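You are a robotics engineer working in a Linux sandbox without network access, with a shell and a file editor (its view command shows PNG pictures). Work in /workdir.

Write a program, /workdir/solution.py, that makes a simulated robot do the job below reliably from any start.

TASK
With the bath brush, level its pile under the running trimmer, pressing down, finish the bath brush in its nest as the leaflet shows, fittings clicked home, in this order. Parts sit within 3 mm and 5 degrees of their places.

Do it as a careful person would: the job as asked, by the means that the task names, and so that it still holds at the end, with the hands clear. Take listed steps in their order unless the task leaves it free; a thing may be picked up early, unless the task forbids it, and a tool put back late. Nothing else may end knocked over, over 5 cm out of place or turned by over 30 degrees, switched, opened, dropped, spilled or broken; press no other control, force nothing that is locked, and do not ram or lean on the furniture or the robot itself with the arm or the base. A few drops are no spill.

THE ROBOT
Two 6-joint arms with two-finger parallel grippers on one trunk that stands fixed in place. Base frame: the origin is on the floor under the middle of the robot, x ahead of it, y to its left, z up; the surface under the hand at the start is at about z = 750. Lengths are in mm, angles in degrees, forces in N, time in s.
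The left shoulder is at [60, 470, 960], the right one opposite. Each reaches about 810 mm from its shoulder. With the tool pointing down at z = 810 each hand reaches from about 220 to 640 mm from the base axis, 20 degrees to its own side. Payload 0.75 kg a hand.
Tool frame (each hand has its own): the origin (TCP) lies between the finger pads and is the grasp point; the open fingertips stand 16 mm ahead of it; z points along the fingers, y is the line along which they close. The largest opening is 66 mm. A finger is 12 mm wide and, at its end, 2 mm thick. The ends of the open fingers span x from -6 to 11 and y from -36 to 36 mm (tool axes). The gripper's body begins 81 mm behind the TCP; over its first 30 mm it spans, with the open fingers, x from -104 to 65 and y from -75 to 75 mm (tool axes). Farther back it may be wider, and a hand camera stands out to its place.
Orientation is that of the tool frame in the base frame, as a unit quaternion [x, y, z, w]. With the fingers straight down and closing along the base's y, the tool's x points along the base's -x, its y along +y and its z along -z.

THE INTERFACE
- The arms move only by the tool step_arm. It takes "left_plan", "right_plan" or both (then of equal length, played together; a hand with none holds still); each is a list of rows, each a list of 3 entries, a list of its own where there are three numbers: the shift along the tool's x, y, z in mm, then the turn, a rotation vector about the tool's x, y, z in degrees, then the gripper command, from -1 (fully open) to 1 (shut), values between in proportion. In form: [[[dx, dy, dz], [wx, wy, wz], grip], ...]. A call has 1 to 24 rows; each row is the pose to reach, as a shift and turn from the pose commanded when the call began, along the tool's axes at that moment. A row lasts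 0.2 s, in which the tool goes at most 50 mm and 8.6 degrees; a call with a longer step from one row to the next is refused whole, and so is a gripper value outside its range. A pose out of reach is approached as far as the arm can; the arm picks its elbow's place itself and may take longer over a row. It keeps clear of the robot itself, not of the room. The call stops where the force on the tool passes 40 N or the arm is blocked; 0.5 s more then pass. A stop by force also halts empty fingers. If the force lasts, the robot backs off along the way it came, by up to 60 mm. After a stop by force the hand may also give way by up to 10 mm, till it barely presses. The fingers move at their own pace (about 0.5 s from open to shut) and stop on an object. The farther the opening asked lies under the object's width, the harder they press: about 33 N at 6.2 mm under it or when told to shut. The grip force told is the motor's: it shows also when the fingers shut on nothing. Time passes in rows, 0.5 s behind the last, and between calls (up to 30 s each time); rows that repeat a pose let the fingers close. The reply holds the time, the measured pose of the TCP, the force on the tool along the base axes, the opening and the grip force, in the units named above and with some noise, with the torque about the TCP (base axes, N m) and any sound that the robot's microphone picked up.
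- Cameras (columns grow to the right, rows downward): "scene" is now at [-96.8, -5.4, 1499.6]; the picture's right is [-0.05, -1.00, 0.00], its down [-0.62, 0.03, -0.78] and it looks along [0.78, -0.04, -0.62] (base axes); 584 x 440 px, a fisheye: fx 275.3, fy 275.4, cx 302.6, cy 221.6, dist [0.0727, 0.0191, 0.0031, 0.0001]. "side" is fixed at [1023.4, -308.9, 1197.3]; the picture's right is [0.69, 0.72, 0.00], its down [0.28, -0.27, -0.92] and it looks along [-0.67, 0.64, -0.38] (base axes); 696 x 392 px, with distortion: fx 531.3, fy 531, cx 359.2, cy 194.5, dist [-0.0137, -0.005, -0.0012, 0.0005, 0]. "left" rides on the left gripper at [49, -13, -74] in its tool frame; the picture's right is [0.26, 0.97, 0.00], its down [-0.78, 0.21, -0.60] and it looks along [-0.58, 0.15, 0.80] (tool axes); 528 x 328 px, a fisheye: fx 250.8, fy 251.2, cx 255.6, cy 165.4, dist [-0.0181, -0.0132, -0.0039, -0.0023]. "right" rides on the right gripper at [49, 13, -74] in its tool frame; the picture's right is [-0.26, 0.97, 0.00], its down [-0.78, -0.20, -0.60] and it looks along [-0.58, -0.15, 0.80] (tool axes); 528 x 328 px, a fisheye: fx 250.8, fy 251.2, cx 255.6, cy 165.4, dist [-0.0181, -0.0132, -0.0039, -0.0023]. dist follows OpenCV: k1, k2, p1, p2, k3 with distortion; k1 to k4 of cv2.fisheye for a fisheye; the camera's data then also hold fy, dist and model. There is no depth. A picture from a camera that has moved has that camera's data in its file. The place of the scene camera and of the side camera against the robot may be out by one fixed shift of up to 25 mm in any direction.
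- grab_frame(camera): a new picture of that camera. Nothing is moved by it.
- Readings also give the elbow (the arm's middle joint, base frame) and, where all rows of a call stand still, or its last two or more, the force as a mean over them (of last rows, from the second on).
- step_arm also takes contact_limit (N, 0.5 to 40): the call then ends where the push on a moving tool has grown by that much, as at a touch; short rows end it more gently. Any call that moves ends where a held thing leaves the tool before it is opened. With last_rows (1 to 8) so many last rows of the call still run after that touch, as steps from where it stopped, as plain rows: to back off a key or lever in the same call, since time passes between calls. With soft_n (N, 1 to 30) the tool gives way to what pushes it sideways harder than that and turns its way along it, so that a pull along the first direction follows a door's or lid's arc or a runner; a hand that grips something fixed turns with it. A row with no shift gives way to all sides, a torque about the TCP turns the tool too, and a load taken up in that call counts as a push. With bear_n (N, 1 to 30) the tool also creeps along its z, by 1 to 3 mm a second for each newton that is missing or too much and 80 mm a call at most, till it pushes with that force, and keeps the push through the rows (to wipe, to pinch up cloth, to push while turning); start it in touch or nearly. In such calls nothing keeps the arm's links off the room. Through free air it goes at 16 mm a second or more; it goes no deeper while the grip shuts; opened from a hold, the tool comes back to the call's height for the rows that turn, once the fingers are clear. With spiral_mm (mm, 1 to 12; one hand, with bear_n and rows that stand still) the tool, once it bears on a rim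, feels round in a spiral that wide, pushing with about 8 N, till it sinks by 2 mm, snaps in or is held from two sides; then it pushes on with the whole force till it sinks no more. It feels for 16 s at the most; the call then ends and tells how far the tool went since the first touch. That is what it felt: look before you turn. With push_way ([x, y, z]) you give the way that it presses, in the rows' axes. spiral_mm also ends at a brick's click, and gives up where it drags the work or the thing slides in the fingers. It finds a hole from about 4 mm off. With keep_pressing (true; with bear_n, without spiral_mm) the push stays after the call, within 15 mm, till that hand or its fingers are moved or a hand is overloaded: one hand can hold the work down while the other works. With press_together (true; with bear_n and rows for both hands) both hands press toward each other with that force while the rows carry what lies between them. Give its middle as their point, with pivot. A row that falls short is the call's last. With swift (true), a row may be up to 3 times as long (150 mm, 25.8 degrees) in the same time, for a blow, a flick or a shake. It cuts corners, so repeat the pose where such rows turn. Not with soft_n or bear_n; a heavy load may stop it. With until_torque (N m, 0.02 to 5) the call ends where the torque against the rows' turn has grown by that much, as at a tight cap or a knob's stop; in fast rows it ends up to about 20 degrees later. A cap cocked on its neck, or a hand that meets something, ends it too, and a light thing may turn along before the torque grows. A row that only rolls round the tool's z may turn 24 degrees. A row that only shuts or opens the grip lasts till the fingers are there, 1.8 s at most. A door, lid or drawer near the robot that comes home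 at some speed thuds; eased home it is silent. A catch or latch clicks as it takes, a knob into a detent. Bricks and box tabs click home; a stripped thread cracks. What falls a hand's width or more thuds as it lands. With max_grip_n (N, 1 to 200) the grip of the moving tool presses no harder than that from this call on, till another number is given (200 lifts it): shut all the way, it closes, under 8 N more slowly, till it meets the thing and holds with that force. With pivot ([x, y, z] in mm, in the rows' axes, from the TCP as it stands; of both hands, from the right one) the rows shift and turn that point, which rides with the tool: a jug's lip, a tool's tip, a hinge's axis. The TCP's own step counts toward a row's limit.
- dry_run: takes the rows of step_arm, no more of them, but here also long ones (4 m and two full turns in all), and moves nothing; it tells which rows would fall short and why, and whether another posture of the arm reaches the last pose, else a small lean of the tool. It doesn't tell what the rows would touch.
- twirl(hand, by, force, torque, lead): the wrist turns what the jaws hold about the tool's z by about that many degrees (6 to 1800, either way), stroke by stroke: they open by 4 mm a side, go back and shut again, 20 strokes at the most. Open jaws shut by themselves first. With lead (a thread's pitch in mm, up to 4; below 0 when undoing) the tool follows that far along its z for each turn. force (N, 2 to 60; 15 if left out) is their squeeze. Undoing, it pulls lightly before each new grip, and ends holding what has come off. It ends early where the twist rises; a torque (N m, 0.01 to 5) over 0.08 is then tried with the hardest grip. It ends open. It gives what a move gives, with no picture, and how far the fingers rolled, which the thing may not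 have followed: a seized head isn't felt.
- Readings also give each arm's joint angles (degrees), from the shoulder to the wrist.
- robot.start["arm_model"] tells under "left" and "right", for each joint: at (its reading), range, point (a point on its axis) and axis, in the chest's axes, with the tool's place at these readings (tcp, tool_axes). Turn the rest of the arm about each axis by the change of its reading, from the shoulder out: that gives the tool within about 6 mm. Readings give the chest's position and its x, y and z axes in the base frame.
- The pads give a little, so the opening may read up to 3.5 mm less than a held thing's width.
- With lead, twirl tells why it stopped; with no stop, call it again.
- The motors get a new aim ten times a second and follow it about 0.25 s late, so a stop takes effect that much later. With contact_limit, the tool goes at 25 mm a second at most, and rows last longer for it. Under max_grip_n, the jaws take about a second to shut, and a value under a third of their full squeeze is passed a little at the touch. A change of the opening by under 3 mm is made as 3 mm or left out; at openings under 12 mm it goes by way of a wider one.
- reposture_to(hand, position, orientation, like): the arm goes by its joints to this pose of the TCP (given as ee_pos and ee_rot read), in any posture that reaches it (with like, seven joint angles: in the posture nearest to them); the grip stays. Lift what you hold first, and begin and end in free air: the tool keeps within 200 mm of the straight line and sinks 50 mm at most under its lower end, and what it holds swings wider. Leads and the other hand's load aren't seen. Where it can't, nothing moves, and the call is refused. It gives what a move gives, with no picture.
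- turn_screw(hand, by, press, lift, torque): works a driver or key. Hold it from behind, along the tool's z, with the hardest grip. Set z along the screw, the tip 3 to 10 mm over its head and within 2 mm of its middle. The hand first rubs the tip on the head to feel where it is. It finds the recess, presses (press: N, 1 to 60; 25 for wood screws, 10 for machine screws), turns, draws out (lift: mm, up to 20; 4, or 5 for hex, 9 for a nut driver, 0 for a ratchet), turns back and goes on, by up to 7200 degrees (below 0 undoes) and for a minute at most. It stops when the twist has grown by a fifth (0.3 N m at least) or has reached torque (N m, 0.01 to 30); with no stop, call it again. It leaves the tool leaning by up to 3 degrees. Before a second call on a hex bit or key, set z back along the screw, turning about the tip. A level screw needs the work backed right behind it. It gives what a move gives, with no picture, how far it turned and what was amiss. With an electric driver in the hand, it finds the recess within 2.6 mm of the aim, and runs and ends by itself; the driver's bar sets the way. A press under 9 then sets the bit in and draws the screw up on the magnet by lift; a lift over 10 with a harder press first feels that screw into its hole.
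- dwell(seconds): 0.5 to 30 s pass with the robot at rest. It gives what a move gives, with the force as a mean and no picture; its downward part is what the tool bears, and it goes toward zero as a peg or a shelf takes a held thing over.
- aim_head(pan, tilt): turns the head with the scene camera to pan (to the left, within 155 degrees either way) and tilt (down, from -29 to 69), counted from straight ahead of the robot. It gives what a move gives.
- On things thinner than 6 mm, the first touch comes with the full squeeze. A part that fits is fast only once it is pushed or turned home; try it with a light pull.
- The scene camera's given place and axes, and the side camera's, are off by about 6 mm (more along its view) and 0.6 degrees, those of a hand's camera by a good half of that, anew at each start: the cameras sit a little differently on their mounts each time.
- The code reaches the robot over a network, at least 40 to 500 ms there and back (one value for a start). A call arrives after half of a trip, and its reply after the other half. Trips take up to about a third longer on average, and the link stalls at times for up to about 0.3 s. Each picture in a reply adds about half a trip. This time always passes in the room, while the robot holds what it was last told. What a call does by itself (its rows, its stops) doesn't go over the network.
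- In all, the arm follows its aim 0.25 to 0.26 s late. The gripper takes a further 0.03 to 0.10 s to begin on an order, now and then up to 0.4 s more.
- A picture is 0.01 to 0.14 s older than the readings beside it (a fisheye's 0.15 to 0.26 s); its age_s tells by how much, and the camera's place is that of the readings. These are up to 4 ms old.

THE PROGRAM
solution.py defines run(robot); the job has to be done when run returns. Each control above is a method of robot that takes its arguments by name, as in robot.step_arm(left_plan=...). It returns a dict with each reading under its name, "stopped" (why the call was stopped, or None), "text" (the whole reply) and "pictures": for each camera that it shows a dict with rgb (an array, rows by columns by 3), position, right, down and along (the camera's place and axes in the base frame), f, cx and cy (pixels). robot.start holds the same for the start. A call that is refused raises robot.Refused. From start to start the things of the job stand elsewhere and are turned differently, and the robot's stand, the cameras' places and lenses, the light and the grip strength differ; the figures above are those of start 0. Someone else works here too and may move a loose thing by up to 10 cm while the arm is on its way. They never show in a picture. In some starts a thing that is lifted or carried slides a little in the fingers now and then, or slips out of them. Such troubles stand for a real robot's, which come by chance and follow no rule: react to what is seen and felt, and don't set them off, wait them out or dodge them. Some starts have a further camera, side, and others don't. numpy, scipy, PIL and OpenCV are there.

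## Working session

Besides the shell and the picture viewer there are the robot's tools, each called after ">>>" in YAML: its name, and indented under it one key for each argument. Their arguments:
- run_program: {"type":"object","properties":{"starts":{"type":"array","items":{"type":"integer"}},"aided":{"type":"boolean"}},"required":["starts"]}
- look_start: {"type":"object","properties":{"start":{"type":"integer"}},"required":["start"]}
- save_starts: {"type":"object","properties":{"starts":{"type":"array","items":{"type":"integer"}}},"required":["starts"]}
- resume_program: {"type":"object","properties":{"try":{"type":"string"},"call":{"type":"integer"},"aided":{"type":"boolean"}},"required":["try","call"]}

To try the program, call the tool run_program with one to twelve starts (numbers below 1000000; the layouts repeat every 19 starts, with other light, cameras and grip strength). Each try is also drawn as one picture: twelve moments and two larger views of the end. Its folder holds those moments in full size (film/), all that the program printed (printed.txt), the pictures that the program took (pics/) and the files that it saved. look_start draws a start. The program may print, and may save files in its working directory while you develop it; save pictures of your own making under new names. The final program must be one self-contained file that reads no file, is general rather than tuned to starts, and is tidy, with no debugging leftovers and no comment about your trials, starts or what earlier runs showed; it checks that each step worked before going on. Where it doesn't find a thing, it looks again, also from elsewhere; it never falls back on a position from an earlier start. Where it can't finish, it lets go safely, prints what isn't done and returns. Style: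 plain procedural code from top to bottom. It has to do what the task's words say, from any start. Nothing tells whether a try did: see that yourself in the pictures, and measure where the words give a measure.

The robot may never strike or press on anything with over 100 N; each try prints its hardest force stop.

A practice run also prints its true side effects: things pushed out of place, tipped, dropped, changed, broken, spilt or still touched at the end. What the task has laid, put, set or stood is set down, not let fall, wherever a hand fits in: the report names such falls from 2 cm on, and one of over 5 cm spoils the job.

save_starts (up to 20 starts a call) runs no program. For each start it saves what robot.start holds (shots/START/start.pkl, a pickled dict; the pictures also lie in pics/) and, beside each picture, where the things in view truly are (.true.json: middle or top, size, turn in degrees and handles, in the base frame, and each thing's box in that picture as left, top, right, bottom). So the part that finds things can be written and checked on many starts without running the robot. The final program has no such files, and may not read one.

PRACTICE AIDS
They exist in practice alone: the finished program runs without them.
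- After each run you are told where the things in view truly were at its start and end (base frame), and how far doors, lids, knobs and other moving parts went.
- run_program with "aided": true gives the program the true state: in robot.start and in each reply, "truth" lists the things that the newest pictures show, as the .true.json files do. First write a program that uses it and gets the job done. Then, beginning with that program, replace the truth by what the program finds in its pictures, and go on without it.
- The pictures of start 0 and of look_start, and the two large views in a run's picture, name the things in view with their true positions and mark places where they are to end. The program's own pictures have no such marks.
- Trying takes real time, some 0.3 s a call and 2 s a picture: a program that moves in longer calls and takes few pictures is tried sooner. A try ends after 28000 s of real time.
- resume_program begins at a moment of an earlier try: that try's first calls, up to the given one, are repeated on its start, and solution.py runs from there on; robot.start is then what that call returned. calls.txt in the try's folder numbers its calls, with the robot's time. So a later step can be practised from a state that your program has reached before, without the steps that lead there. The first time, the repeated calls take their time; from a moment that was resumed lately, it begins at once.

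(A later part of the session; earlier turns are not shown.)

```bash
cd /workdir && cat src/p3*.py src/p4*.py
```

```text
# ---------------------------------------------------------------- the arms

UPPER, FORE, WRIST, KINK = 305.85, 300.0, 199.7, 11.23
LOW = np.array([-170, -95, 19, -80, -60, -165.0])
HIGH = np.array([170, 70, 160, 80, 122, 165.0])
STIFF = np.array([43, 265, 227, 10.6, 37, 10.4]) * 1000 * RAD  # N mm for each degree off the command
STICK = np.array([0.31, 0.5, 0.46, 0.14, 0.11, 0.3])  # degrees that friction holds a joint back
TIPS = np.array([4.7, 0, 13.6])  # from the TCP to the middle of the fingertips, the origin of a hand


def arm(h, q):
    """The tool in the axes of the shoulder, for one set of joint angles or many."""
    q, s = np.moveaxis(q, -1, 0), SIDE[h]
    return (turn('ZY', s * q[0], q[1] + KINK) @ up(UPPER) @ turn('Y', q[2] - KINK) @ up(FORE)
            @ turn('ZYZ', s * q[3], q[4], s * q[5]) @ up(WRIST))


def jacobian(h, q):
    return np.array([gap(T) for T in inv(arm(h, q)) @ arm(h, q + np.eye(6) / 100)]).T * 100


def misreading(h):
    return S['x'][S['nodes'][h + ' joints']['at']]


def hand_at(h, q):
    """Where the hand truly is when its joints read q."""
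    return world(h + ' shoulder') @ arm(h, q + misreading(h)) @ between(h + ' joints', h)


def posture(h, T):
    """The joint angles that bring the tool to T, in the axes of the shoulder, or near it."""
    x, y, z = np.moveaxis(T[..., :3, 3] - WRIST * T[..., :3, 2], -1, 0)
    stretched = (UPPER + FORE) * np.cos((LOW[2] + misreading(h)[2] - KINK) * RAD / 2)
    d = np.clip(np.sqrt(x * x + y * y + z * z), 10, stretched)
    waist, slope = heading((x, y)), heading((z, np.hypot(x, y)))
    u = np.arccos((UPPER ** 2 + d * d - FORE ** 2) / (2 * UPPER * d)) / RAD
    f = np.arccos((FORE ** 2 + d * d - UPPER ** 2) / (2 * FORE * d)) / RAD
    M, s = inv(turn('ZY', waist, slope + f)) @ T, SIDE[h]
    # A nearly straight wrist does not swing sideways; the waist makes up for that.
    a, b = M[..., 0, 2], M[..., 1, 2]
    roll = heading((a * a + 0.03 * np.exp(-25 * (a * a + b * b)), a * b))
    M = turn('Z', -roll) @ M
    waist = waist + heading((norm(T[..., :2, 3], axis=-1), WRIST * M[..., 1, 2]))
    q = [s * waist, slope - u - KINK, u + f + KINK, s * roll,
         heading((M[..., 2, 2], M[..., 0, 2])), s * heading((M[..., 1, 1], M[..., 1, 0]))]
    return np.stack(q, -1)


def joints_for(h, T):
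    """What the joints have to read for the hand to be truly at T (one pose or many)."""
    T = inv(world(h + ' shoulder')) @ T @ between(h, h + ' joints')
    T[..., 3] += (T - arm(h, posture(h, T)))[..., 3]
    return posture(h, T) - misreading(h)


def strain(q):
    """By how many degrees the joints lie outside their working range."""
    return (np.maximum(LOW - q, 0) + np.maximum(q - HIGH, 0)).sum(-1)


def shortfall(h, q, T):
    """By how much the joint angles q miss the pose T or their working range."""
    return strain(q) + norm((hand_at(h, q) - T)[..., :3, :] * (20, 20, 20, 1), axis=(-2, -1))


def give(h, q, force, point=TIPS):
    """How far the joints yield to a force (room axes) at a point of the tool."""
    f = arm(h, q + misreading(h))[:3, :3].T @ force
    return np.r_[f / RAD, np.cross(point, f)] @ jacobian(h, q + misreading(h)) / STIFF


def sag(h, q):
    """How far the joints yield to the weight of the arm and its load."""
    upper, fore = np.sin((q[1] + KINK) * RAD), np.sin((q[1] + q[2]) * RAD)
    own = np.array([0, 0.85 * upper + 0.25 * fore, 0.3 * fore, 0, 0, 0]) + give(h, q, (0, 0, -3), (-15, 0, -90))
    if held(h) == 'brush':
        return own + give(h, q, (0, 0, -1.2), put(between(h + ' joints', 'brush'), (55, 0, 10)))
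    return own


def command(h, q, way=0, force=(0, 0, 0)):
    """The command under which the joints, moving that way, come to read q and the fingertips push with a force."""
    bent = sag(h, q)
    friction = np.maximum(STICK, bent * (0, 0.65, 0, 0, 0, 0))
    return q - bent - S['lag'][h] + friction * way + give(h, q, force)


def note_pose(h, T, q):
    """Take over a reading of the tool's pose; it is finer than the joints' own readings q."""
    J, w = jacobian(h, q), np.array([1, 1, 1, 0.3, 0.3, 0.3])
    miss = gap(inv(S['nodes'][h + ' shoulder']['T'] @ arm(h, q)) @ T)
    q = q + np.linalg.solve(J.T * w @ J + 0.02 * np.eye(6), J.T * w @ miss)
    keep = np.exp(-norm(q - S['q'].get(h, q)) / 60 - 0.01)
    doubt(h, np.sqrt(1 - keep ** 2) * np.array([1, 1, 1, 0.25, 0.25, 0.25]), keep)
    S['q'][h] = q


def listen(reply):
    heard = reply['text'].partition('heard')[2].partition('\n')[0]
    S['clicked'] |= 'snap' in heard or 'click' in heard


def note(reply):
    S['reply'] = reply
    listen(reply)
    for h in HANDS:
        T = frame(reply[h + '_ee_pos'], Rot.from_quat(reply[h + '_ee_rot']).as_matrix())
        note_pose(h, T, np.delete(reply[h + '_joint angles'], 2))
        for sign, side in (('-', -1), ('+', 1)):
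            place(f'{h} finger {sign}', h, flat(y=side * width(h) / 2), (0.1, 0.4, 0.1, 0.2, 0.1, 0.1))


def width(h):
    return S['reply'][h + '_width']


def held(h):
    return next((name for name in LAID_OUT if S['nodes'].get(name, {}).get('parent') == h), None)


def play(h, commands):
    """Send joint commands, one for each row. False if the arm was stopped."""
    aims = [S['aim'][h]]
    for q in commands:
        step = gap(inv(arm(h, aims[-1])) @ arm(h, q))
        aims += list(np.linspace(aims[-1], q, 2 + int(max(norm(step[:3]) / 48, norm(step[3:]) / 8.3)))[1:])
    for i in range(0, len(aims) - 1, 24):
        poses = arm(h, np.array(aims[i:i + 25]))
        rows = [[d[:3].tolist(), d[3:].tolist(), S['grip'][h]] for d in map(gap, inv(poses[0]) @ poses[1:])]
        note(S['robot'].step_arm(**{h + '_plan': rows}))
        if S['reply']['stopped'] or 'out of reach' in S['reply']['text']:
            S['aim'][h] = S['q'][h]
            S['adrift'].add(h)
            return False
    S['aim'][h] = aims[-1]
    return True


def anchor(h):
    """Rows count from the last command, which a stop changes: set it anew, in free air."""
    if h in S['adrift']:
        S['adrift'].remove(h)
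        S['aim'][h] = command(h, S['q'][h])
        T = S['nodes'][h + ' shoulder']['T'] @ arm(h, S['aim'][h])
        note(S['robot'].reposture_to(hand=h, position=T[:3, 3].tolist(), like=list(S['reply'][h + '_joint angles']),
                                     orientation=Rot.from_matrix(T[:3, :3]).as_quat().tolist()))


def paced(h, path, speed):
    """A joint path cut into rows that start and end softly; speed is a share of the fastest."""
    T = arm(h, path)
    turned = Rot.from_matrix((inv(T[:-1]) @ T[1:])[:, :3, :3]).magnitude() / RAD
    step = np.max([norm(np.diff(T[:, :3, 3], axis=0), axis=1) / 42, turned / 7.5,
                   abs(np.diff(path, axis=0)).max(1) / 9], axis=0)
    done = np.r_[0, np.cumsum(step / speed + 1e-6)]
    pace = np.ones(1) if done[-1] < 0.5 else np.r_[0.5, np.ones(int(done[-1] - 0.25)), 0.55, 0.2]
    at = np.cumsum(pace) / pace.sum() * done[-1]
    return np.stack([np.interp(at, done, joint) for joint in path.T], 1)


def follow(h, rows, forces):
    """Make the joints read these rows, while the fingertips push with these forces (room axes)."""
    last, way, commands = S['q'][h], np.zeros(6), []
    for q, force in zip(rows, forces):
        pull = q + give(h, q, force)
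        moved = abs(pull - last) > 0.05
        way, last = np.where(moved, np.sign(pull - last), way), np.where(moved, pull, last)
        commands.append(command(h, q, way, force))
    return play(h, commands + commands[-1:])


def drive(h, path, speed=1.0, push=(0, 0, 0), learn=0.0):
    """Go along a joint path. In free air, the share learn of the miss goes to correct later commands."""
    rows = paced(h, np.vstack([S['q'][h], path]), speed)
    S['lag'][h] *= np.exp(-abs(rows[-1] - S['q'][h]) / 150)
    free = follow(h, rows, [push] * len(rows))
    if free:
        S['lag'][h] += learn * np.clip(S['q'][h] - rows[-1], -0.8, 0.8)
    return free


def press(h, q, *forces):
    """Bear down on what the hand touches when its joints read q."""
    return follow(h, [q] * len(forces), [(0, 0, -force) for force in forces])


def line(h, *poses):
    """The joint path that takes the hand straight from pose to pose."""
    start, steps = world(h), []
    for T in poses:
        steps += [start @ nudge(gap(inv(start) @ T) * t) for t in np.linspace(0.1, 1, 10)]
        start = T
    path = joints_for(h, np.array(steps))
    jump = abs(np.diff(path, axis=0, prepend=[S['q'][h]])).max()
    if jump > 90 or shortfall(h, path, np.array(steps)).max() > strain(S['q'][h]) + 20:
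        raise Trouble(f'the {h} arm cannot reach')
    return path


def settle(h, T, within, tries=3):
    """Correct the hand till it stands at T."""
    for _ in range(tries):
        path = line(h, T)
        miss = gap(inv(hand_at(h, path[-1])) @ world(h))
        if norm(miss * (1, 1, 1, 0.4, 0.4, 0.6)) < within or not drive(h, path, 0.3, learn=0.15):
            break


def lift(h, by):
    drive(h, line(h, up(by) @ world(h)), 0.1 if held(h) else 0.4)
    anchor(h)


def jaws(h, opening):
    """Open or shut the fingers, with no push left on the arm."""
    S['grip'][h] = float(np.clip(1 - opening / 33, -1, 1))
    play(h, [command(h, S['q'][h])] * 3)


# ---------------------------------------------------------------- keeping clear

FINGER_BALLS = np.array([[2.5, 1, -3, 3], [-2.5, 1, -3, 3], [4, 3, -13, 4], [-5, 3, -13, 4], [5, 7, -25, 6],
                         [-8, 6, -25, 6], [6, 11, -39, 8], [-11, 9, -39, 8], [8, 15, -56, 12], [-15, 13, -56, 11],
                         [11, 15, -70, 13], [-17, 15, -70, 13], [-2, 15, -87, 20]])
BODY_BALLS = np.array([[-4, y, -110, 23] for y in (-58, -30, 0, 30, 58)] + [[-6, 0, z, 30] for z in (-143, -178)]
                      + [[-87, 0, -117, 31], [-54, 0, -138, 22], [-19, -66, -104, 11], [-19, 66, -104, 11]], float)
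PART_BALLS = {'brush': [[x, y, z, 14] for z in (14, 33) for x, y, _ in ring(31, 0, n=8)]
                       + [[x, y, 9, 9] for x in range(57, 196, 26) for y in (-8, 8)],
              'grip': [[x, y, 5.5, 5.5] for x in (-36, 0, 36) for y in (-7, 7)]}


def obstacles(without=None, above=0):
    """The faces of all bulk in the room that reaches above a level, ten for each body."""
    bodies = []
    for name in ['room'] + S['shown']:
        if name != without and not any(rides_on(name, h) for h in HANDS):
            T = world(name)
            bodies += [np.resize(part['planes'], (10, 4)) @ inv(T) for part in BULK[kind(name)]
                       if put(T, part['v'])[:, 2].max() > above]
    return np.float32(bodies).transpose(1, 0, 2)


def hand_balls(h, opening, name=None, T=None):
    """Balls (x, y, z, radius) that fill the hand, and the part that it holds at T."""
    one = FINGER_BALLS + (0, opening / 2, 0, 0)
    balls = [BODY_BALLS, one, one * (1, -1, 1, 1), [[47, 14 * SIDE[h], -97, 14]]]
    if name:
        part = np.array(PART_BALLS.get(name, [[0, 0, 4, 4]]), float)
        balls.append(np.c_[put(T, part[:, :3]), part[:, 3]])
    return np.vstack(balls)


def room_round(T, balls, faces):
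    """The least room round the balls, for each of many poses."""
    P = np.float32((T @ np.c_[balls[:, :3], np.ones(len(balls))].T).transpose(1, 0, 2).reshape(4, -1))
    outside = faces[0] @ P
    for face in faces[1:]:
        np.maximum(outside, face @ P, out=outside)
    return (outside.min(0).reshape(len(T), -1) - balls[:, 3]).min(1)


def clearance(h, q, balls, faces):
    """The least room round the hand and the forearm, for each of many sets of joint angles."""
    waist, shoulder, elbow = (q + misreading(h)).T[:3]
    forearm = (world(h + ' shoulder') @ turn('ZY', SIDE[h] * waist, shoulder + KINK) @ up(UPPER)
               @ turn('Y', elbow - KINK))
    along = np.array([[0, y, z, 21 if z else 32] for z in range(0, 301, 30) for y in (-14, 14)])
    return np.minimum(room_round(hand_at(h, q), balls, faces), room_round(forearm, along, faces))


def route(h, start, goal):
    """A joint path, bent as far as is needed to keep clear of the room."""
    name, t = held(h), np.linspace(0, 1, 25)
    opening = max(width(h), 33 * (1 - S['grip'][h]))
    balls, faces = hand_balls(h, opening, name, name and local(name)), obstacles()
    straight = np.linspace(start, goal, len(t))
    waves = np.sin(np.pi * np.outer(t, (1, 2, 3))) / (1, 2, 3)
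    ends = clearance(h, straight[[0, -1]], balls, faces)
    climb = min(150, norm(goal - start))
    wanted = np.minimum(25, np.minimum(ends[0] + climb * t, ends[1] + climb * (1 - t)) - 2)
    bends = np.zeros((1, 3, 6))
    for k in range(20):
        paths = straight + waves @ bends
        short = np.maximum(wanted - clearance(h, paths.reshape(-1, 6), balls, faces).reshape(-1, len(t)), 0)
        cost = norm(np.diff(paths, axis=1), axis=2).sum(1) + (short ** 2).sum(1) / 3 + 10 * strain(paths).sum(1)
        cost += norm(np.diff(arm(h, paths)[..., :3, 3], axis=1), axis=2).sum(1) / 3
        order = np.argsort(cost)[:5]
        if short[order[0]].max() < 5 and (k == 0 or k > 4):
            break
        fresh = S['rng'].normal(size=(45, 3, 6)) * (1, 1, 1, 0, 1, 0.5) * (2 + climb / 12) * 0.88 ** k
        bends = np.vstack([bends[order], S['rng'].choice(bends[order], 45) + fresh])
    if (wanted - short[order[0]]).min() < min(3, ends.min() - 5):
        raise Trouble(f'no free way for the {h} arm')
    return paths[order[0]]


def travel(h, T, speed=1.0):
    """Go to a pose through free air."""
    goal = joints_for(h, T)
    if shortfall(h, goal, T) > 20:
        raise Trouble(f'the {h} arm cannot reach')
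    for _ in range(3):
        anchor(h)
        if drive(h, route(h, S['q'][h], goal), speed, learn=0.15):
            return
        if 'out of reach' not in S['reply']['text']:
            break
    raise Trouble(f'the {h} arm was stopped on its way')


# ---------------------------------------------------------------- the first look round

REST = np.array([75, -30, 108, 0, 95, 30.0])
HEAD_VIEWS = ((12, 44), (0, 52), (28, 40), (-20, 44))


def wake(robot):
    """Start the filter, draw both arms back, and learn how the hands' cameras see the fingers."""
    S.update(robot=robot, nodes={}, x=np.zeros(0), cov=np.zeros((0, 0)), shown=[], q={}, aim={}, adrift=set(HANDS),
             grip=dict.fromkeys(HANDS, -1.0), lag={h: np.zeros(6) for h in HANDS}, clicked=False,
             rng=np.random.default_rng(0))
    start = robot.start
    place('scene camera', 'room', camera_pose(start['pictures']['scene']), (14, 14, 14, 0.5, 0.5, 0.5))
    for h in HANDS:
        hand = frame(start[h + '_ee_pos'], Rot.from_quat(start[h + '_ee_rot']).as_matrix()) @ frame(TIPS)
        place(h + ' shoulder', 'room', flat(60, -470 * SIDE[h], 960), (2, 2, 2, 0.2, 0.2, 0))
        place(h + ' joints', h + ' shoulder', None, (1.3, 1.5, 2.5, 2.8, 2.5, 3))
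        place(h + ' flange', h + ' joints', frame(TIPS), (1.2, 1.2, 1.5, 0.3, 0.3, 0))
        place(h, h + ' flange', np.eye(4), (1, 1, 1, 0.25, 0.25, 0.25))
        place(h + ' camera', h, inv(hand) @ camera_pose(start['pictures'][h]), (2.3, 2.3, 4.8, 0.3, 0.3, 0.3))
    note(start)
    for h in HANDS:
        # The joints' errors largely cancel at the fingertips.
        J = (adjoint(inv(world(h))) @ twists(h))[:3]
        S['cov'] -= S['cov'] @ J.T @ inv(J @ S['cov'] @ J.T + 50 * np.eye(3)) @ J @ S['cov']
        see_fingers(h)


def see_fingers(h):
    """The fingers' edges are those that stay while the arm draws back and the background changes."""
    anchor(h)
    pics, path = [picture(h)], [S['q'][h] - (0, 10, 0, 0, 0, 0)]
    for pitch in (65, 5, 35, REST[4]):
        drive(h, path + [np.r_[REST[:4], pitch, REST[5]]])
        pics, path = pics + [picture(h)], []
    lasting = np.mean([np.maximum(nearness(pic, 'any'), nearness(pic, 'grey')) for pic in pics], 0)
    align(dict(pics[0], dark=lasting), h, 3000)
    if max(min(fit(pic, [h + ' finger -', h + ' finger +'], reach=3).values()) for pic in pics) < 0.3:
        raise Trouble(f'the {h} camera does not show the fingers')
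    doubt(h + ' camera', (0.3, 0.3, 0.6, 0, 0, 0))


def rest(h):
    if abs(S['q'][h] - REST).max() > 5:
        travel(h, hand_at(h, REST))


def brushes(pic, level):
    """The poses on a level that would make the blue patches of a picture the brush's handle."""
    return [T @ turn('Z', yaw) @ flat(-95, 0, -12) for T in patches(pic, 'blue', level + 12) for yaw in (0, 180)]


def survey():
    """Find the board, the trimmer and the leaflet with the head's camera."""
    place('board', 'room', np.eye(4))
    for name in ('brush', 'grip'):
        place(name, 'board', flat(*LAID_OUT[name]), (1, 1, 0.1, 0.1, 0.1, 1))
    for pan, tilt in HEAD_VIEWS:
        note(S['robot'].aim_head(pan=pan, tilt=tilt))
        before, pic = belief(), picture('scene')
        boards = [T @ inv(local('brush')) for T in brushes(pic, BOARD_Z)]
        if seek(pic, 'board', boards * 2, (15, 15, 0, 0, 0, 3), 0.72) > 0.5:
            trimmers = [flat(*T[:2, 3] - (0, y), TRIMMER_Z)
                        for T in patches(pic, 'green', TRIMMER_Z + 60) for y in (270, 190)]
            if seek(pic, 'trimmer', trimmers, (45, 45, 1, 0.1, 0.1, 4), 0.5, n=2000) > 0.42:
                break
        restore(before)
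    else:
        raise Trouble('the board or the trimmer is not to be seen')
    x, y = world('board')[:2, 3]
    beside = flat(x - 95, y + 500, BENCH_Z)
    if seek(pic, 'leaflet', [beside] * 2, (25, 30, 0, 0, 0, 5), 0.5) < 0.25:
        place('leaflet', 'room', beside @ flat(y=-20))
    for name in list(LAID_OUT)[2:]:
        place(name, 'board', flat(*LAID_OUT[name]), (1, 1, 0.1, 0.1, 0.1, 1))
    fit(pic, [name for name in S['shown'] if 'finger' not in name])
    for h in HANDS:
        look(h, 'board')
```

```bash
cd /workdir && cat src/p2*.py; cat src/dev.py; cat xf.py
```

```text
# ---------------------------------------------------------------- edges in a picture

# A thing stands out from what lies behind it in one of these mixes of red, green and blue.
TONES = {'any': [(0, 0, 0)], 'line': [(0, 0, 0)], 'dark': [(-.5, -.5, -.5)], 'light': [(.3, .5, .7)],
         'blue': [(-1, 0, 1)], 'wood': [(1, 0, -1)], 'brown': [(0, -1, -.6)], 'red': [(1, -1, 0)],
         'green': [(-1.5, 1.5, 0)], 'grey': [(-1, 0, 1.3)], 'brass': [(.6, .3, -1.7), (.5, .1, 0)],
         'steel': [(1.6, 0, -.8), (.3, .5, .7)]}


def bend(pic, t):
    k, t2 = pic['dist'], np.minimum(t * t, 1.8)
    return 1 + t2 * (k[0] + t2 * (k[1] + t2 * (k[2] + t2 * k[3])))


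def project(pic, X):
    """Pixels of points given in the axes of a fisheye camera."""
    r = np.hypot(X[..., 0], X[..., 1]) + 1e-9
    t = np.minimum(np.arctan2(r, X[..., 2]), 1.35)
    d = t * bend(pic, t) / r
    return np.stack([pic['f'] * X[..., 0] * d + pic['cx'], pic['fy'] * X[..., 1] * d + pic['cy']], -1)


def on_level(pic, uv, z):
    """Where the rays of pixels meet the level z."""
    x, y = (uv[..., 0] - pic['cx']) / pic['f'], (uv[..., 1] - pic['cy']) / pic['fy']
    t = d = np.hypot(x, y) + 1e-9
    for _ in range(10):
        t = d / bend(pic, t)
    T = world(pic['camera'])
    ray = np.stack([x / d * np.sin(t), y / d * np.sin(t), np.cos(t)], -1) @ T[:3, :3].T
    return T[:3, 3] + ray * (z - T[2, 3]) / np.minimum(ray[..., 2:], -1e-3)


def hidden(part, eye, P):
    normals = part['planes'][:, :3]
    a, b = normals @ eye + part['planes'][:, 3] + 0.15, (P - eye) @ normals.T
    t = -a / np.where(b == 0, 1e-9, b)
    return np.where(b < 0, t, 0).max(1) < np.where(b >= 0, t, 1).min(1, initial=1)


def contour(pic, part, T):
    """Points a few pixels apart on the contour of a part, with their pixels and outward normals."""
    v, e, eye = put(T, part['v']), part['e'], inv(T)[:, 3]
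    if 'faces' in part:
        front = part['faces'] @ eye > 0
        e = e[front[:, 0] != front[:, 1]]
    t = np.linspace(0, 1, 17)[:, None]
    fine = v[e[:, 0], None] * (1 - t) + v[e[:, 1], None] * t
    fine /= norm(fine, axis=2, keepdims=True)
    arc = np.r_[0, np.cumsum(norm(np.diff(fine, axis=1), axis=2))] * pic['f']
    t, i = np.modf(np.interp(np.arange(1, arc[-1], np.clip(arc[-1] / 50, 2, 4)), arc, np.arange(len(arc)) / 16))
    a, b = v[e[i.astype(int)].T]
    X = a + (b - a) * t[:, None]
    uv = project(pic, X)
    n = (project(pic, X + (b - a) * 1e-3) - uv)[:, ::-1] * (1, -1)
    inward = project(pic, X + (v.mean(0) - X) * 1e-3) - uv
    n *= np.where((inward * n).sum(1) > 0, -1, 1)[:, None] / (norm(n, axis=1)[:, None] + 1e-12)
    return X, uv, n


def outline(pic, names):
    """The points of the named things' contours that should show in the picture."""
    back = inv(world(pic['camera']))
    poses = {name: back @ world(name) for name in S['shown']}
    rows = []
    for name in names:
        for part in LOOKS[kind(name)]:
            if part['tone']:
                X, uv, n = contour(pic, part, poses[name])
                rows.append((X, uv, n) + tuple(np.full(len(X), a) for a in (name, part['tone'], len(rows))))
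    o = dict(zip(('X', 'uv', 'n', 'name', 'tone', 'part'), map(np.concatenate, zip(*rows))))
    size = np.array(pic['rgb'].shape[1::-1])
    ok = (o['X'][:, 2] > 0.58 * norm(o['X'], axis=1)) & ((o['uv'] > 4) & (o['uv'] < size - 5)).all(1)
    for name, T in poses.items():
        T = inv(T)
        P = put(T, o['X'])
        for part in LOOKS[kind(name)]:
            if 'planes' in part:
                ok[ok] = ~hidden(part, T[:3, 3], P[ok])
    return {key: value[ok] for key, value in o.items()}


def edges(pic, o, reach):
    """For each point of an outline: how far out the best edge lies (pixels), and how clear it is."""
    s = np.arange(-reach - 2, reach + 2.01, 0.5)
    profile = 0
    for k in (-1.5, 0, 1.5):
        m = np.float32((o['uv'] + o['n'][:, ::-1] * (k, -k))[:, None] + s[:, None] * o['n'][:, None])
        profile = profile + cv2.remap(pic['smooth'], m, None, cv2.INTER_LINEAR, borderMode=cv2.BORDER_REPLICATE) / 3
    fall, s = profile[:, 2:-6] - profile[:, 6:-2], s[5:-5]
    sig = (np.array([(TONES[tone] * 2)[:2] for tone in o['tone']]) @ fall.transpose(0, 2, 1)).max(1)
    plain, line = o['tone'] == 'any', o['tone'] == 'line'
    sig[plain] = norm(fall[plain], axis=2)
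    light = profile[line].sum(2)
    sig[line] = np.minimum(light[:, :-8], light[:, 8:]) - light[:, 4:-4]
    sig /= profile.mean((1, 2))[:, None] + 30
    a, b, c = sig[:, :-2], sig[:, 1:-1], sig[:, 2:]
    merit = np.sqrt(np.maximum(b, 0)) * ((b >= a) & (b > c)) * np.exp(-0.5 * (s / reach) ** 2)
    best = np.arange(len(merit)), merit.argmax(1)
    a, b, c = a[best], b[best], c[best]
    off = s[best[1]] + 0.25 * np.clip((a - c) / np.minimum(a - 2 * b + c, -1e-9), -1, 1)
    return off, np.clip((b - 0.04) / 0.10, 0, 1) * (merit[best] > 0)


def nearness(pic, tone):
    """Half-size maps for 12 directions: how near an edge of that tone lies."""
    if tone not in pic:
        img = cv2.GaussianBlur(pic['smooth'], (0, 0), 0.7)
        level = cv2.blur(img.mean(2), (9, 9)) + 30
        g = img @ np.float32([(1 / 3,) * 3] if tone in ('any', 'line') else TONES[tone]).T
        gx, gy, xx, xy, yy = (np.atleast_3d(cv2.Sobel(g, -1, *order)) / level[..., None]
                              for order in ((1, 0), (0, 1), (2, 0), (1, 1), (0, 2)))
        maps = []
        for u, v, _ in ring(1, 0, n=12).tolist():
            m = -gx * u - gy * v
            if tone == 'line':
                m = 2 * (xx * u * u + 2 * xy * u * v + yy * v * v) - abs(m)
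            else:
                m = (abs(m) if tone == 'any' else m) - abs(gx * v - gy * u)
            m = cv2.dilate(np.clip((m.max(2) - 0.08) / 0.2, 0, 1), np.ones((5, 5)))[::2, ::2]
            m = cv2.GaussianBlur(m, (0, 0), 1.3) - 0.6 * cv2.blur(m, (17, 17))
            maps.append(np.pad(m[1:-1, 1:-1], 1))
        pic[tone] = np.array(maps)
    return pic[tone]


def search(pic, o, T, spread, n=1000):
    """The motion (in the axes T, drawn with that covariance) that lays an outline best on the edges."""
    rng = S['rng']
    some = rng.permutation(len(o['X']))[:150]
    tones, tone = np.unique(o['tone'][some], return_inverse=True)
    maps = np.array([nearness(pic, t) for t in tones])
    way = np.round(heading(o['n'][some].T) / 30).astype(int) % 12
    P, root = put(inv(T), o['X'][some]), np.linalg.cholesky(spread)
    draws = np.vstack([np.zeros(6), rng.normal(size=(2 * n, 6))])
    for k in range(6):
        d = draws @ root.T
        R = T[:3, :3] @ Rot.from_rotvec(d[:, 3:] * RAD).as_matrix()
        X = np.float32(P @ R.transpose(0, 2, 1) + put(T, d[:, :3])[:, None])
        uv = np.clip(project(pic, X) / 2 + 0.5, 0, np.array(maps.shape[:1:-1]) - 1).astype(int)
        merit = maps[tone, way, uv[..., 1], uv[..., 0]].mean(1) - 0.003 * (draws ** 2).sum(1)
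        best = draws[np.argsort(-merit)[:40]]
        draws = np.vstack([best, rng.choice(best, n) + rng.normal(size=(n, 6)) * 0.5 * 0.62 ** k])
    return root @ best[0]


# ---------------------------------------------------------------- what is where

def place(name, parent, T, sd=(0,) * 6):
    """Enter a pose in the filter, or start it afresh: T in its parent's axes, unsure by sd in its own."""
    if name in S['nodes']:
        at = S['nodes'][name]['at']
    else:
        at = slice(len(S['x']), len(S['x']) + 6)
        S['x'], S['cov'] = np.pad(S['x'], (0, 6)), np.pad(S['cov'], (0, 6))
    S['nodes'][name] = dict(parent=parent, T=T, at=at)
    S['x'][at] = S['cov'][at] = S['cov'][:, at] = 0
    doubt(name, sd)
    if kind(name) in LOOKS and name not in S['shown']:
        S['shown'].append(name)


def doubt(name, sd, keep=1.0, axes=np.eye(4)):
    """Make a pose less sure by sd, which counts in the given axes (seen from its own)."""
    at, root = S['nodes'][name]['at'], adjoint(axes) * sd
    S['x'][at] *= keep
    S['cov'][at] *= keep
    S['cov'][:, at] *= keep
    S['cov'][at, at] += root @ root.T


def belief():
    return {key: S[key].copy() for key in ('nodes', 'x', 'cov', 'shown')}


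def restore(kept):
    S.update({key: value.copy() for key, value in kept.items()})


def local(name):
    node = S['nodes'][name]
    x = S['x'][node['at']]
    if name.endswith('joints'):
        return arm(kind(name), S['q'][kind(name)] + x)
    return node['T'] @ nudge(x)


def holder(name):
    return S['nodes'][name]['parent']


def world(name):
    return np.eye(4) if name == 'room' else world(holder(name)) @ local(name)


def between(a, b):
    return inv(world(a)) @ world(b)


def rides_on(name, other):
    return name == other or name != 'room' and rides_on(holder(name), other)


def riders(name):
    return [other for other in S['shown'] if rides_on(other, name)]


def twists(name):
    """How the pose moves, in the room's axes, with each entry of the filter's state."""
    if name == 'room':
        return np.zeros((6, len(S['x'])))
    node = S['nodes'][name]
    J, A = twists(node['parent']), adjoint(world(name))
    if name.endswith('joints'):
        A = A @ jacobian(kind(name), S['q'][kind(name)] + S['x'][node['at']])
    J[:, node['at']] = A
    return J


def align(pic, name, n=1000):
    """Lay a thing, with all that rides on it, roughly on the picture."""
    o = outline(pic, riders(name))
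    if len(o['X']) >= 8:
        J = adjoint(inv(world(name))) @ (twists(name) - twists(pic['camera']))
        spread = J @ S['cov'] @ J.T + 1e-6 * np.eye(6)
        d = search(pic, o, between(pic['camera'], name), spread, n)
        S['x'] += S['cov'] @ J.T @ np.linalg.solve(spread, d)


def fit(pic, names=None, rough=(), n=1000, loosen=(0,) * 6, reach=6):
    """Update the filter from a picture. Tells for each thing what share of its outline was found."""
    names, prior, cov = names or S['shown'], S['x'].copy(), S['cov']
    for name in rough:
        align(pic, name, n)
        doubt(name, loosen)
    for reach in [r for r in (8, 6, 4, 3, 2, 2) if rough or r <= reach]:
        o = outline(pic, names)
        if len(o['X']) < 8:
            S['x'] = prior
            return dict.fromkeys(names, 0.0)
        off, clear = edges(pic, o, reach)
        g = np.stack([((project(pic, o['X'] + e / 100) - o['uv']) * o['n']).sum(1) * 100 for e in np.eye(3)], 1)
        G = np.c_[g, np.cross(o['X'], g) * RAD] @ adjoint(inv(world(pic['camera'])))
        weight = clear / (1 + (off / (0.3 * reach)) ** 2) / max(1, reach / 3) ** 2
        weight /= 1 + np.bincount(o['part'])[o['part']] / 25
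        A, b, eye = np.zeros_like(cov), 0, twists(pic['camera'])
        for name in np.unique(o['name']):
            m, J = o['name'] == name, twists(name) - eye
            # Blur and glare shift all edges of a part alike.
            alike = (o['part'][m] == o['part'][m, None]) * weight[m]
            GW = G[m].T * weight[m] @ (np.eye(m.sum()) - alike / (alike.sum(1, keepdims=True) + 3))
            A += J.T @ GW @ G[m] @ J
            b = b + J.T @ GW @ off[m]
        after = np.linalg.solve(np.eye(len(cov)) + cov @ A, cov)
        S['x'] = prior + after @ (b + A @ (S['x'] - prior))
    S['cov'] = (after + after.T) / 2
    found = clear * (abs(off) < 1.3)
    return {name: found[o['name'] == name].sum() / max(8, (o['name'] == name).sum()) for name in names}


def camera_pose(pic):
    axes = np.array([pic['right'], pic['down'], pic['along']], float).T
    return frame(pic['position'], Rot.from_matrix(axes).as_matrix())


def picture(camera):
    reply = S['robot'].grab_frame(camera=camera)
    listen(reply)
    pic = dict(reply['pictures'][camera], camera=camera + ' camera')
    pic['dist'] = [float(k) for k in pic['dist']]
    pic['smooth'] = cv2.GaussianBlur(np.float32(pic['rgb']), (0, 0), 0.7)
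    if camera in HANDS:
        note_pose(camera, camera_pose(pic) @ inv(frame(TIPS) @ S['nodes'][pic['camera']]['T']), S['q'][camera])
    else:
        S['nodes'][pic['camera']]['T'] = camera_pose(pic)
    return pic


def patches(pic, colour, z):
    """The largest near patches of a colour, as poses on the level z with x along their length."""
    img = pic['smooth']
    bright = img[img.sum(2) > np.percentile(img.sum(2), 75)]
    r, g, b = (img / np.median(bright, axis=0)).transpose(2, 0, 1)
    mask = {'blue': (b > 1.35 * r + 0.03) & (b > 1.15 * g), 'green': (g > 1.3 * r + 0.02) & (g > 0.95 * b)}[colour]
    _, label, stats, _ = cv2.connectedComponentsWithStats(
        cv2.morphologyEx(np.uint8(mask), cv2.MORPH_OPEN, np.ones((3, 3))))
    poses = []
    for k in 1 + np.argsort(-stats[1:, cv2.CC_STAT_AREA])[:4]:
        P = on_level(pic, np.argwhere(label == k)[:, ::-1], z)
        middle, (length, width), yaw = cv2.minAreaRect(np.float32(P[:, :2]))
        if norm(middle) < 1300:
            poses.append(flat(*middle, z, yaw + 90 * (width > length)))
    return poses


def seek(pic, name, guesses, sd, enough, parent='room', n=1000):
    """Try a thing at several poses and keep the one that fits best. Tells how well."""
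    before, best, best_share = belief(), None, -1
    for T in guesses:
        place(name, parent, inv(world(parent)) @ T, sd)
        share = np.mean(list(fit(pic, riders(name), [name], n, 5 * np.array(sd)).values()))
        if share > best_share:
            best, best_share = belief(), share
        restore(before)
        if share > enough:
            break
    restore(best or before)
    return best_share


# ---------------------------------------------------------------- development only
import pickle, time, traceback, base64, zlib, os
from PIL import Image
np.set_printoptions(precision=1, suppress=True, linewidth=220)
D = dict(n=0, log=[], states={}, pics={})
def say(*a): print(f"[{D['n']} {S.get('reply',{}).get('clock',0):.0f}s]", *a)
def extra(r): return ' | '.join(l[:260] for l in r['text'].split('\n') if l and not l.startswith(('left_','right_','chest','head','clock','stops so far')) and 'joints allow' not in l)
class Spy:
    def __init__(s, robot): s.r = robot; s.start = robot.start; s.Refused = robot.Refused
    def __getattr__(s, k):
        def call(**kw):
            D['states'][D['n']] = zlib.compress(pickle.dumps({a: ({x: y for x, y in b.items() if x != 'pictures'} if a == 'reply' else b) for a, b in S.items() if a != 'robot'}), 1)
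            r = getattr(s.r, k)(**kw); D['n'] += 1
            D['log'].append((D['n'], k, kw, {a: b for a, b in r.items() if a != 'pictures'}))
            if k == 'grab_frame': D['pics'][D['n']] = r['pictures'][kw['camera']]
            elif extra(r): say('   TEXT', extra(r))
            if 'truth' in r: D['truth'] = r['truth']
            return r
        return call
def overlay(pic, tag=''):
    o = outline(pic, S['shown']); off, w = edges(pic, o, 2); k = 2
    im = cv2.resize(np.ascontiguousarray(pic['rgb']), None, fx=k, fy=k, interpolation=cv2.INTER_CUBIC)
    for i, p in enumerate(o['uv']):
        cv2.circle(im, tuple(np.round(((p + .5) * k - .5) * 8).astype(int)), 7, (0, 255, 0) if abs(off[i]) < 1.3 and w[i] > .3 else (255, 0, 255), -1, cv2.LINE_AA, 3)
    Image.fromarray(im).save(f"fit{D['n']:03d}{tag}.jpg", quality=88)
_look = look
def look(h, *a, **k):
    global picture
    keep = picture
    def picture(c): D['pic'] = keep(c); return D['pic']
    try: r = _look(h, *a, **k)
    finally: picture = keep
    overlay(D['pic']); say('look', h[0], ' '.join(f"{k[0] + k[-1]}{v:.2f}" for k, v in r.items() if v > 0), ('held %s' % gap(between(held(h), h) @ turn('Y', 180))) if held(h) else '')
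    return r
def tip(h): return world(h)[:3, 3]
def Fr(h): return np.array(S['reply'][h + '_ft_force']).round().astype(int)
_drive = drive
def drive(h, path, speed=1.0, push=(0, 0, 0), **k):
    r = _drive(h, path, speed, push, **k); q = np.atleast_2d(path)[-1]
    D['log'].append((D['n'], 'drive', h, q, S['q'][h].copy(), S['aim'][h].copy(), push if any(push) else None))
    say('drive', h[0], tip(h).round().astype(int), 'miss', tip(h) - hand_at(h, q)[:3, 3], 'F', Fr(h), 'w', width(h), 'q', S['q'][h].round().astype(int), *(['push', np.array(push)] if any(push) else []))
    return r
_jaws = jaws
def jaws(h, *a, **k):
    p = tip(h); _jaws(h, *a, **k); say('jaws', a, k, width(h), S['reply'][h + '_finger_force'], 'moved', tip(h) - p)
def where(name):
    if name in SEATS and name != 'brush': return offset(name, *SEATS[name][:2])
    return gap(between('trimmer', name)) if world(name)[2, 3] > 950 else offset(name, 'board', NEST)
def wrap(fn, info):
    f = globals()[fn]
    def g(*a, **k):
        try: r = f(*a, **k)
        except Trouble as e: say('>', fn, 'RAISED', repr(e)); raise
        say('>', fn, *info(r, *a, **k)); return r
    globals()[fn] = g
TN = {'brush': 'bath brush', 'grip': 'wooden grip', 'rivet': 'brass rivet', 'pad': 'red thumb pad', 'eyelet': 'steel eyelet', 'loop': 'white hanging loop', 'board': 'work board'}
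MID = {'brush': (77, 0, 23), 'grip': (0, 0, 5.5), 'rivet': (0, 0, 13.8), 'pad': (0, 0, 9.7), 'eyelet': (0, 0, 11.2), 'loop': (0, 0, 17.7), 'board': (0, 0, -4)}
def true(name):
    c = put(world(name), MID[kind(name)]); L = [t for t in D.get('truth', []) if t['name'] == TN[kind(name)]]
    if not L: return ''
    t = min(L, key=lambda t: norm(t['centre'] - c))
    return f"TRUE {np.array(t['centre']).astype(int)} yaw {t.get('yaw')} tilt {t.get('tilt')} est-true {c - t['centre']}"
wrap('take', lambda r, h, name, *a, **k: (h, name, 'in hand', gap(between(name, h) @ turn('Y', 180)), 'w', width(h), true(name)))
wrap('aim', lambda r, h, *a, **k: (held(h), where(held(h)), true(held(h))))
wrap('carry', lambda r, h, *a, **k: (held(h), 'in hand', gap(between(held(h), h) @ turn('Y', 180)), true(held(h))))
for fn in ('sink', 'drop_in', 'rock_in'): wrap(fn, lambda r, h: (held(h), 'in by', round(SEATS[held(h)][2] - where(held(h))[2], 1), where(held(h)), Fr(h), true(held(h))))
wrap('press', lambda r, h, q, *f: (f[-1], between('brush', h)[:3, 3], Fr(h), true(held(h)) if held(h) else ''))
def true_head():
    L = {t['name']: t for t in D.get('truth', [])}
    if 'sanding drum' in L: D['drum'] = L['sanding drum']
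    if 'drum' not in D or 'bath brush' not in L: return ''
    B = L['bath brush']; p = put(flat(*B['centre'], B['yaw']), (-77, 0, -23))
    return f"TRUE {put(inv(flat(*D['drum']['centre'][:2], 990)), p).round()} t{B.get('tilt')}"
wrap('slide', lambda r, a, b, G, f: (r, b[:2, 3].round(), round(180 - lean(G), 1), where('brush')[:3], Fr('left'), width('left'), true_head()))
wrap('stroke', lambda r, p: (r, round(S['reached'], 1), true_head()))
wrap('shove', lambda r, p: (where('brush'), true_head()))
wrap('push_home', lambda r, h, name: (name, S['clicked'], where(name), true(name)))
wrap('lay_grip', lambda r: (where('grip'), true('grip')))
wrap('let_go', lambda r, h, *a: (D['last'], where(D['last']), true(D['last'])))
_let_go = let_go
def let_go(h, *a): D['last'] = held(h); return _let_go(h, *a)
wrap('fit_part', lambda r, name: (name, 'clicked', S['clicked'], where(name), true(name), where('brush')[[0, 1, 5]]))
wrap('lay_in_nest', lambda r: (where('brush'), true('brush')))
wrap('set_down', lambda r, *a, **k: (where('brush'), true('brush')))
wrap('sliding_grasp', lambda r, p, dip: (p[-1], r[0, 3], round(180 - lean(r))))
wrap('carrying_grasp', lambda r, s: (r[0][0, 3], round(180 - lean(r[0])), gap(r[1])[[0, 1, 5]].round(), joints_for('left', world('board') @ r[1] @ r[0]).round()[2:5]))
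wrap('choose', lambda r, name, goal: (name, r[0], 'tilt', round(180 - lean(r[1])), joints_for(r[0], world(name) @ r[1]).round(), joints_for(r[0], goal @ r[2]).round()))
_seek = seek
def seek(pic, name, *a, **k):
    r = _seek(pic, name, *a, **k); say('seek', name, round(r, 2), gap(world(name)) if name in S['nodes'] else None)
    if name in S['nodes']: overlay(pic)
    return r
_run = globals().get('run')
def run(robot):
    robot = Spy(robot); D['truth'] = robot.start.get('truth', [])
    try:
        if 'STATE' in globals():
            S.update(pickle.loads(zlib.decompress(base64.b64decode(STATE))), robot=robot); D['n'] = CALL
        (globals().get('trial') or _run)(robot)
    except Exception: print(traceback.format_exc())
    pickle.dump({k: D[k] for k in ('log', 'states', 'pics')}, open('dev.pkl', 'wb'))
    print(' ' * 3000)
def trial(robot):
    wake(robot); survey(); S['variant'] = sum(map(ord, os.getcwd()[-1])) % 2
    try: level_pile()
    except Trouble as e:
        if 'not level' not in str(e): raise
    lay_in_nest(); lay_grip()
    for name in list(LAID_OUT)[2:]:
        try: fit_part(name)
        except Trouble as e:
            if 'clicked' not in str(e): raise
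    lay_in_nest()
    for h in HANDS: rest(h)
    say('END')
```

```bash
cd /workdir; cat pr.sh sl.sh ends.sh; nproc
```

```text
# pr.sh run from to [grep]
awk -v a=$2 -v b=$3 '{n=substr($1,2)+0} n>=a&&n<=b' runs/$1/printed.txt | grep -E "${4:-.}" | sed -E 's/ +/ /g; s/\[ /[/g; s/ \]/]/g' | cut -c1-${5:-170}
# sl.sh run lo hi n : stroke lines with target x in lo..hi
echo == $1; grep -E "> (slide|stroke)|TEXT" runs/$1/printed.txt | sed -E 's/ +/ /g; s/\[ /[/g; s/ \]/]/g; s/ [0-9]+s\] >//; s/\. / /g; s/\.\]/]/g; s/slide //; s/True //' | awk -v lo=$2 -v hi=$3 '/stroke|TEXT|False/{print;next} {x=substr($2,2)+0; if(x>=lo&&x<=hi)print}' | head -${4:-8} | cut -c1-${5:-130}
for r in runs/$1*; do echo "${r#runs/}: $(grep -E 'RAISED|^(Trouble|Lost|[A-Za-z]*Error)|END|Not done' $r/printed.txt | head -${2:-1} | cut -c1-130 | tr '\n' ';')"; done
2
```

```bash
cd /workdir && ls runs | tail -14; for r in 045_start250 045_start253 045_start247; do bash sl.sh $r -70 40 22 130; done
```

```text
044_start6
044_start9
045_start247
045_start248
045_start249
045_start250
045_start252
045_start253
045_start254
045_start256
045_start257
045_start261
045_start262
045_start264
== 045_start250
[98 [-70 -20] 82.3 [-68.8 -17.3 -1.1] [1 -2 -4] 33.4 TRUE [-69 -21 0] t0
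[99 [-64 -16] 82.1 [-62.4 -14.3 -1.9] [-8 2 2] 33.4 TRUE [-62 -17 0] t0
[100 [-57 -15] 81.9 [-56.6 -15.7 -1.9] [-8 2 3] 33.4 TRUE [-57 -18 0] t0
[101 [-51 -15] 81.7 [-50.7 -16.1 -2] [-8 2 4] 33.4 TRUE [-51 -19 0] t0
[102 [-44 -14] 81.5 [-44.7 -16 -1.8] [-8 2 6] 33.4 TRUE [-46 -19 0] t0
[103 [-37 -14] 81.3 [-37.5 -16 -2.4] [-8 1 8] 33.4 TRUE [-39 -20 0] t0
[104 [-30 -13] 81.1 [-31.2 -17.7 -2.5] [-9 1 8] 33.4 TRUE [-32 -21 0] t0
[105 [-23 -13] 80.9 [-24.2 -16.1 -2.6] [-8 1 9] 33.4 TRUE [-26 -20 0] t0
[106 [-16 -13] 80.7 [-17.3 -14.9 -2.4] [-8 1 9] 33.4 TRUE [-19 -19 0] t0
[107 141s] TEXT stopped in row 3 (left hand): the force on the tool passed its limit at 40 N (the readings are from after the stop
[107 RAISED Trouble('the brush is held up on the trimmer')
[107 stroke RAISED Trouble('the brush is held up on the trimmer')
== 045_start253
[92 [-69 -10] 82.3 [-68.7 -8.6 -1.7] [-8 3 2] 33.2 TRUE [-70 -13 0] t0
[93 [-63 -12] 82.1 [-62.2 -10.7 -2] [-9 5 1] 33.2 TRUE [-63 -15 0] t0
[94 [-56 -12] 81.9 [-56 -11.3 -1.9] [-10 4 2] 33.2 TRUE [-57 -15 0] t0
[95 [-49 -12] 81.7 [-48 -10.6 -2.1] [-10 3 4] 33.2 TRUE [-50 -15 0] t0
[96 [-42 -12] 81.5 [-41.3 -11.1 -1.8] [-10 5 4] 33.2 TRUE [-43 -16 0] t0
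[97 [-35 -12] 81.3 [-35.4 -12 -2.3] [-10 2 7] 33.2 TRUE [-37 -17 0] t0
[98 [-28 -12] 81.1 [-29.6 -13.5 -2.2] [-11 3 8] 33.2 TRUE [-31 -18 0] t0
[99 [-22 -11] 80.9 [-23.5 -12 -2.2] [-10 1 8] 33.2 TRUE [-25 -15 0] t0
[100 [-15 -9] 80.7 [-14.7 -7.8 -2.6] [-10 4 8] 33.2 TRUE [-19 -18 0] t0
[101 False [-9 -8] 80.5 [-8.1 -6 -3.5] [-10 4 8] 34.0 TRUE [-16 -22 0] t0
[102 [-22 -11] 78.3 [-18.9 -0.9 -3.4] [9 -4 3] 33.6 TRUE [-24 -14 0] t0
[103 [-15 -9] 78.1 [-12.6 -3.1 -3.5] [-10 6 8] 33.6 TRUE [-18 -15 0] t0
[104 [-9 -8] 77.9 [-8.1 -3.6 -4.1] [-8 4 8] 34.0 TRUE [-18 -19 0] t0
[105 164s] TEXT stopped in row 5 (left hand): the force on the tool passed its limit at 40 N (the readings are from after the stop
[105 RAISED Trouble('the brush is held up on the trimmer')
[105 stroke RAISED Trouble('the brush is held up on the trimmer')
== 045_start247
[94 [-70 -20] 76.3 [-69 -16.4 0.6] [-3 0 -3] 33.7 TRUE [-72 -20 0] t0
[95 [-64 -16] 76.1 [-63.1 -12.6 0.5] [-9 2 4] 33.7 TRUE [-66 -16 0] t0
[96 [-57 -15] 75.9 [-56.8 -15.9 0.4] [-10 2 4] 33.7 TRUE [-60 -19 0] t0
[97 [-51 -15] 75.7 [-51.1 -17.2 0.2] [-10 4 7] 33.7 TRUE [-54 -20 0] t0
[98 [-44 -14] 75.5 [-44.5 -16.2 0.2] [-9 3 8] 33.7 TRUE [-47 -18 0] t0
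[99 [-37 -14] 75.3 [-38.9 -17.5 0.1] [-10 1 9] 33.7 TRUE [-41 -19 0] t0
[100 [-30 -13] 75.1 [-31.1 -18.4 -0.1] [-10 1 9] 33.7 TRUE [-34 -19 0] t0
[101 [-23 -13] 74.9 [-25 -18.5 0.1] [-9 2 8] 33.7 TRUE [-28 -19 0] t0
[102 [-16 -13] 74.7 [-18.1 -18 -0] [-9 2 8] 33.7 TRUE [-21 -18 0] t0
[103 [-9 -13] 74.5 [-10.8 -15.7 -0.3] [-9 2 8] 33.7 TRUE [-15 -18 0] t0
[104 [-3 -13] 74.3 [-2.8 -14.6 -0.5] [-11 1 7] 33.7 TRUE [-7 -18 0] t0
[105 [4 -13] 74.1 [5.3 -13.3 -0.7] [-9 1 7] 33.7 TRUE [1 -16 0] t0
[106 [11 -14] 73.9 [11.9 -14.4 -0.7] [-12 2 6] 33.7 TRUE [8 -17 0] t0
[107 [18 -15] 73.7 [18 -15.4 -0.8] [-11 1 8] 33.7 TRUE [14 -17 0] t0
[108 [25 -17] 73.5 [24.5 -15.9 -0.7] [-13 3 8] 33.7 TRUE [21 -17 0] t0
[109 [31 -18] 73.3 [31.2 -17.1 -0.9] [-12 3 7] 33.7 TRUE [27 -18 0] t0
[110 [38 -19] 73.1 [39.1 -17.3 -0.9] [-14 4 7] 33.7 TRUE [35 -18 0] t0
[112 [11 -14] 73.1 [8.9 -14.2 -0.3] [13 -3 5] 33.7 TRUE [5 -15 0] t0
[113 [-16 -13] 73.1 [-18.6 -14.2 -0.3] [12 0 4] 33.7 TRUE [-22 -14 0] t0
[114 [-44 -14] 73.1 [-46.5 -17 0.2] [10 -2 5] 33.7 TRUE [-49 -16 0] t0
[115 [-70 -20] 73.1 [-71.1 -20.6 -0.7] [10 -3 1] 33.7 TRUE [-74 -22 0] t0
[121 stroke 38.0 TRUE [-79 -26 0] t0
```

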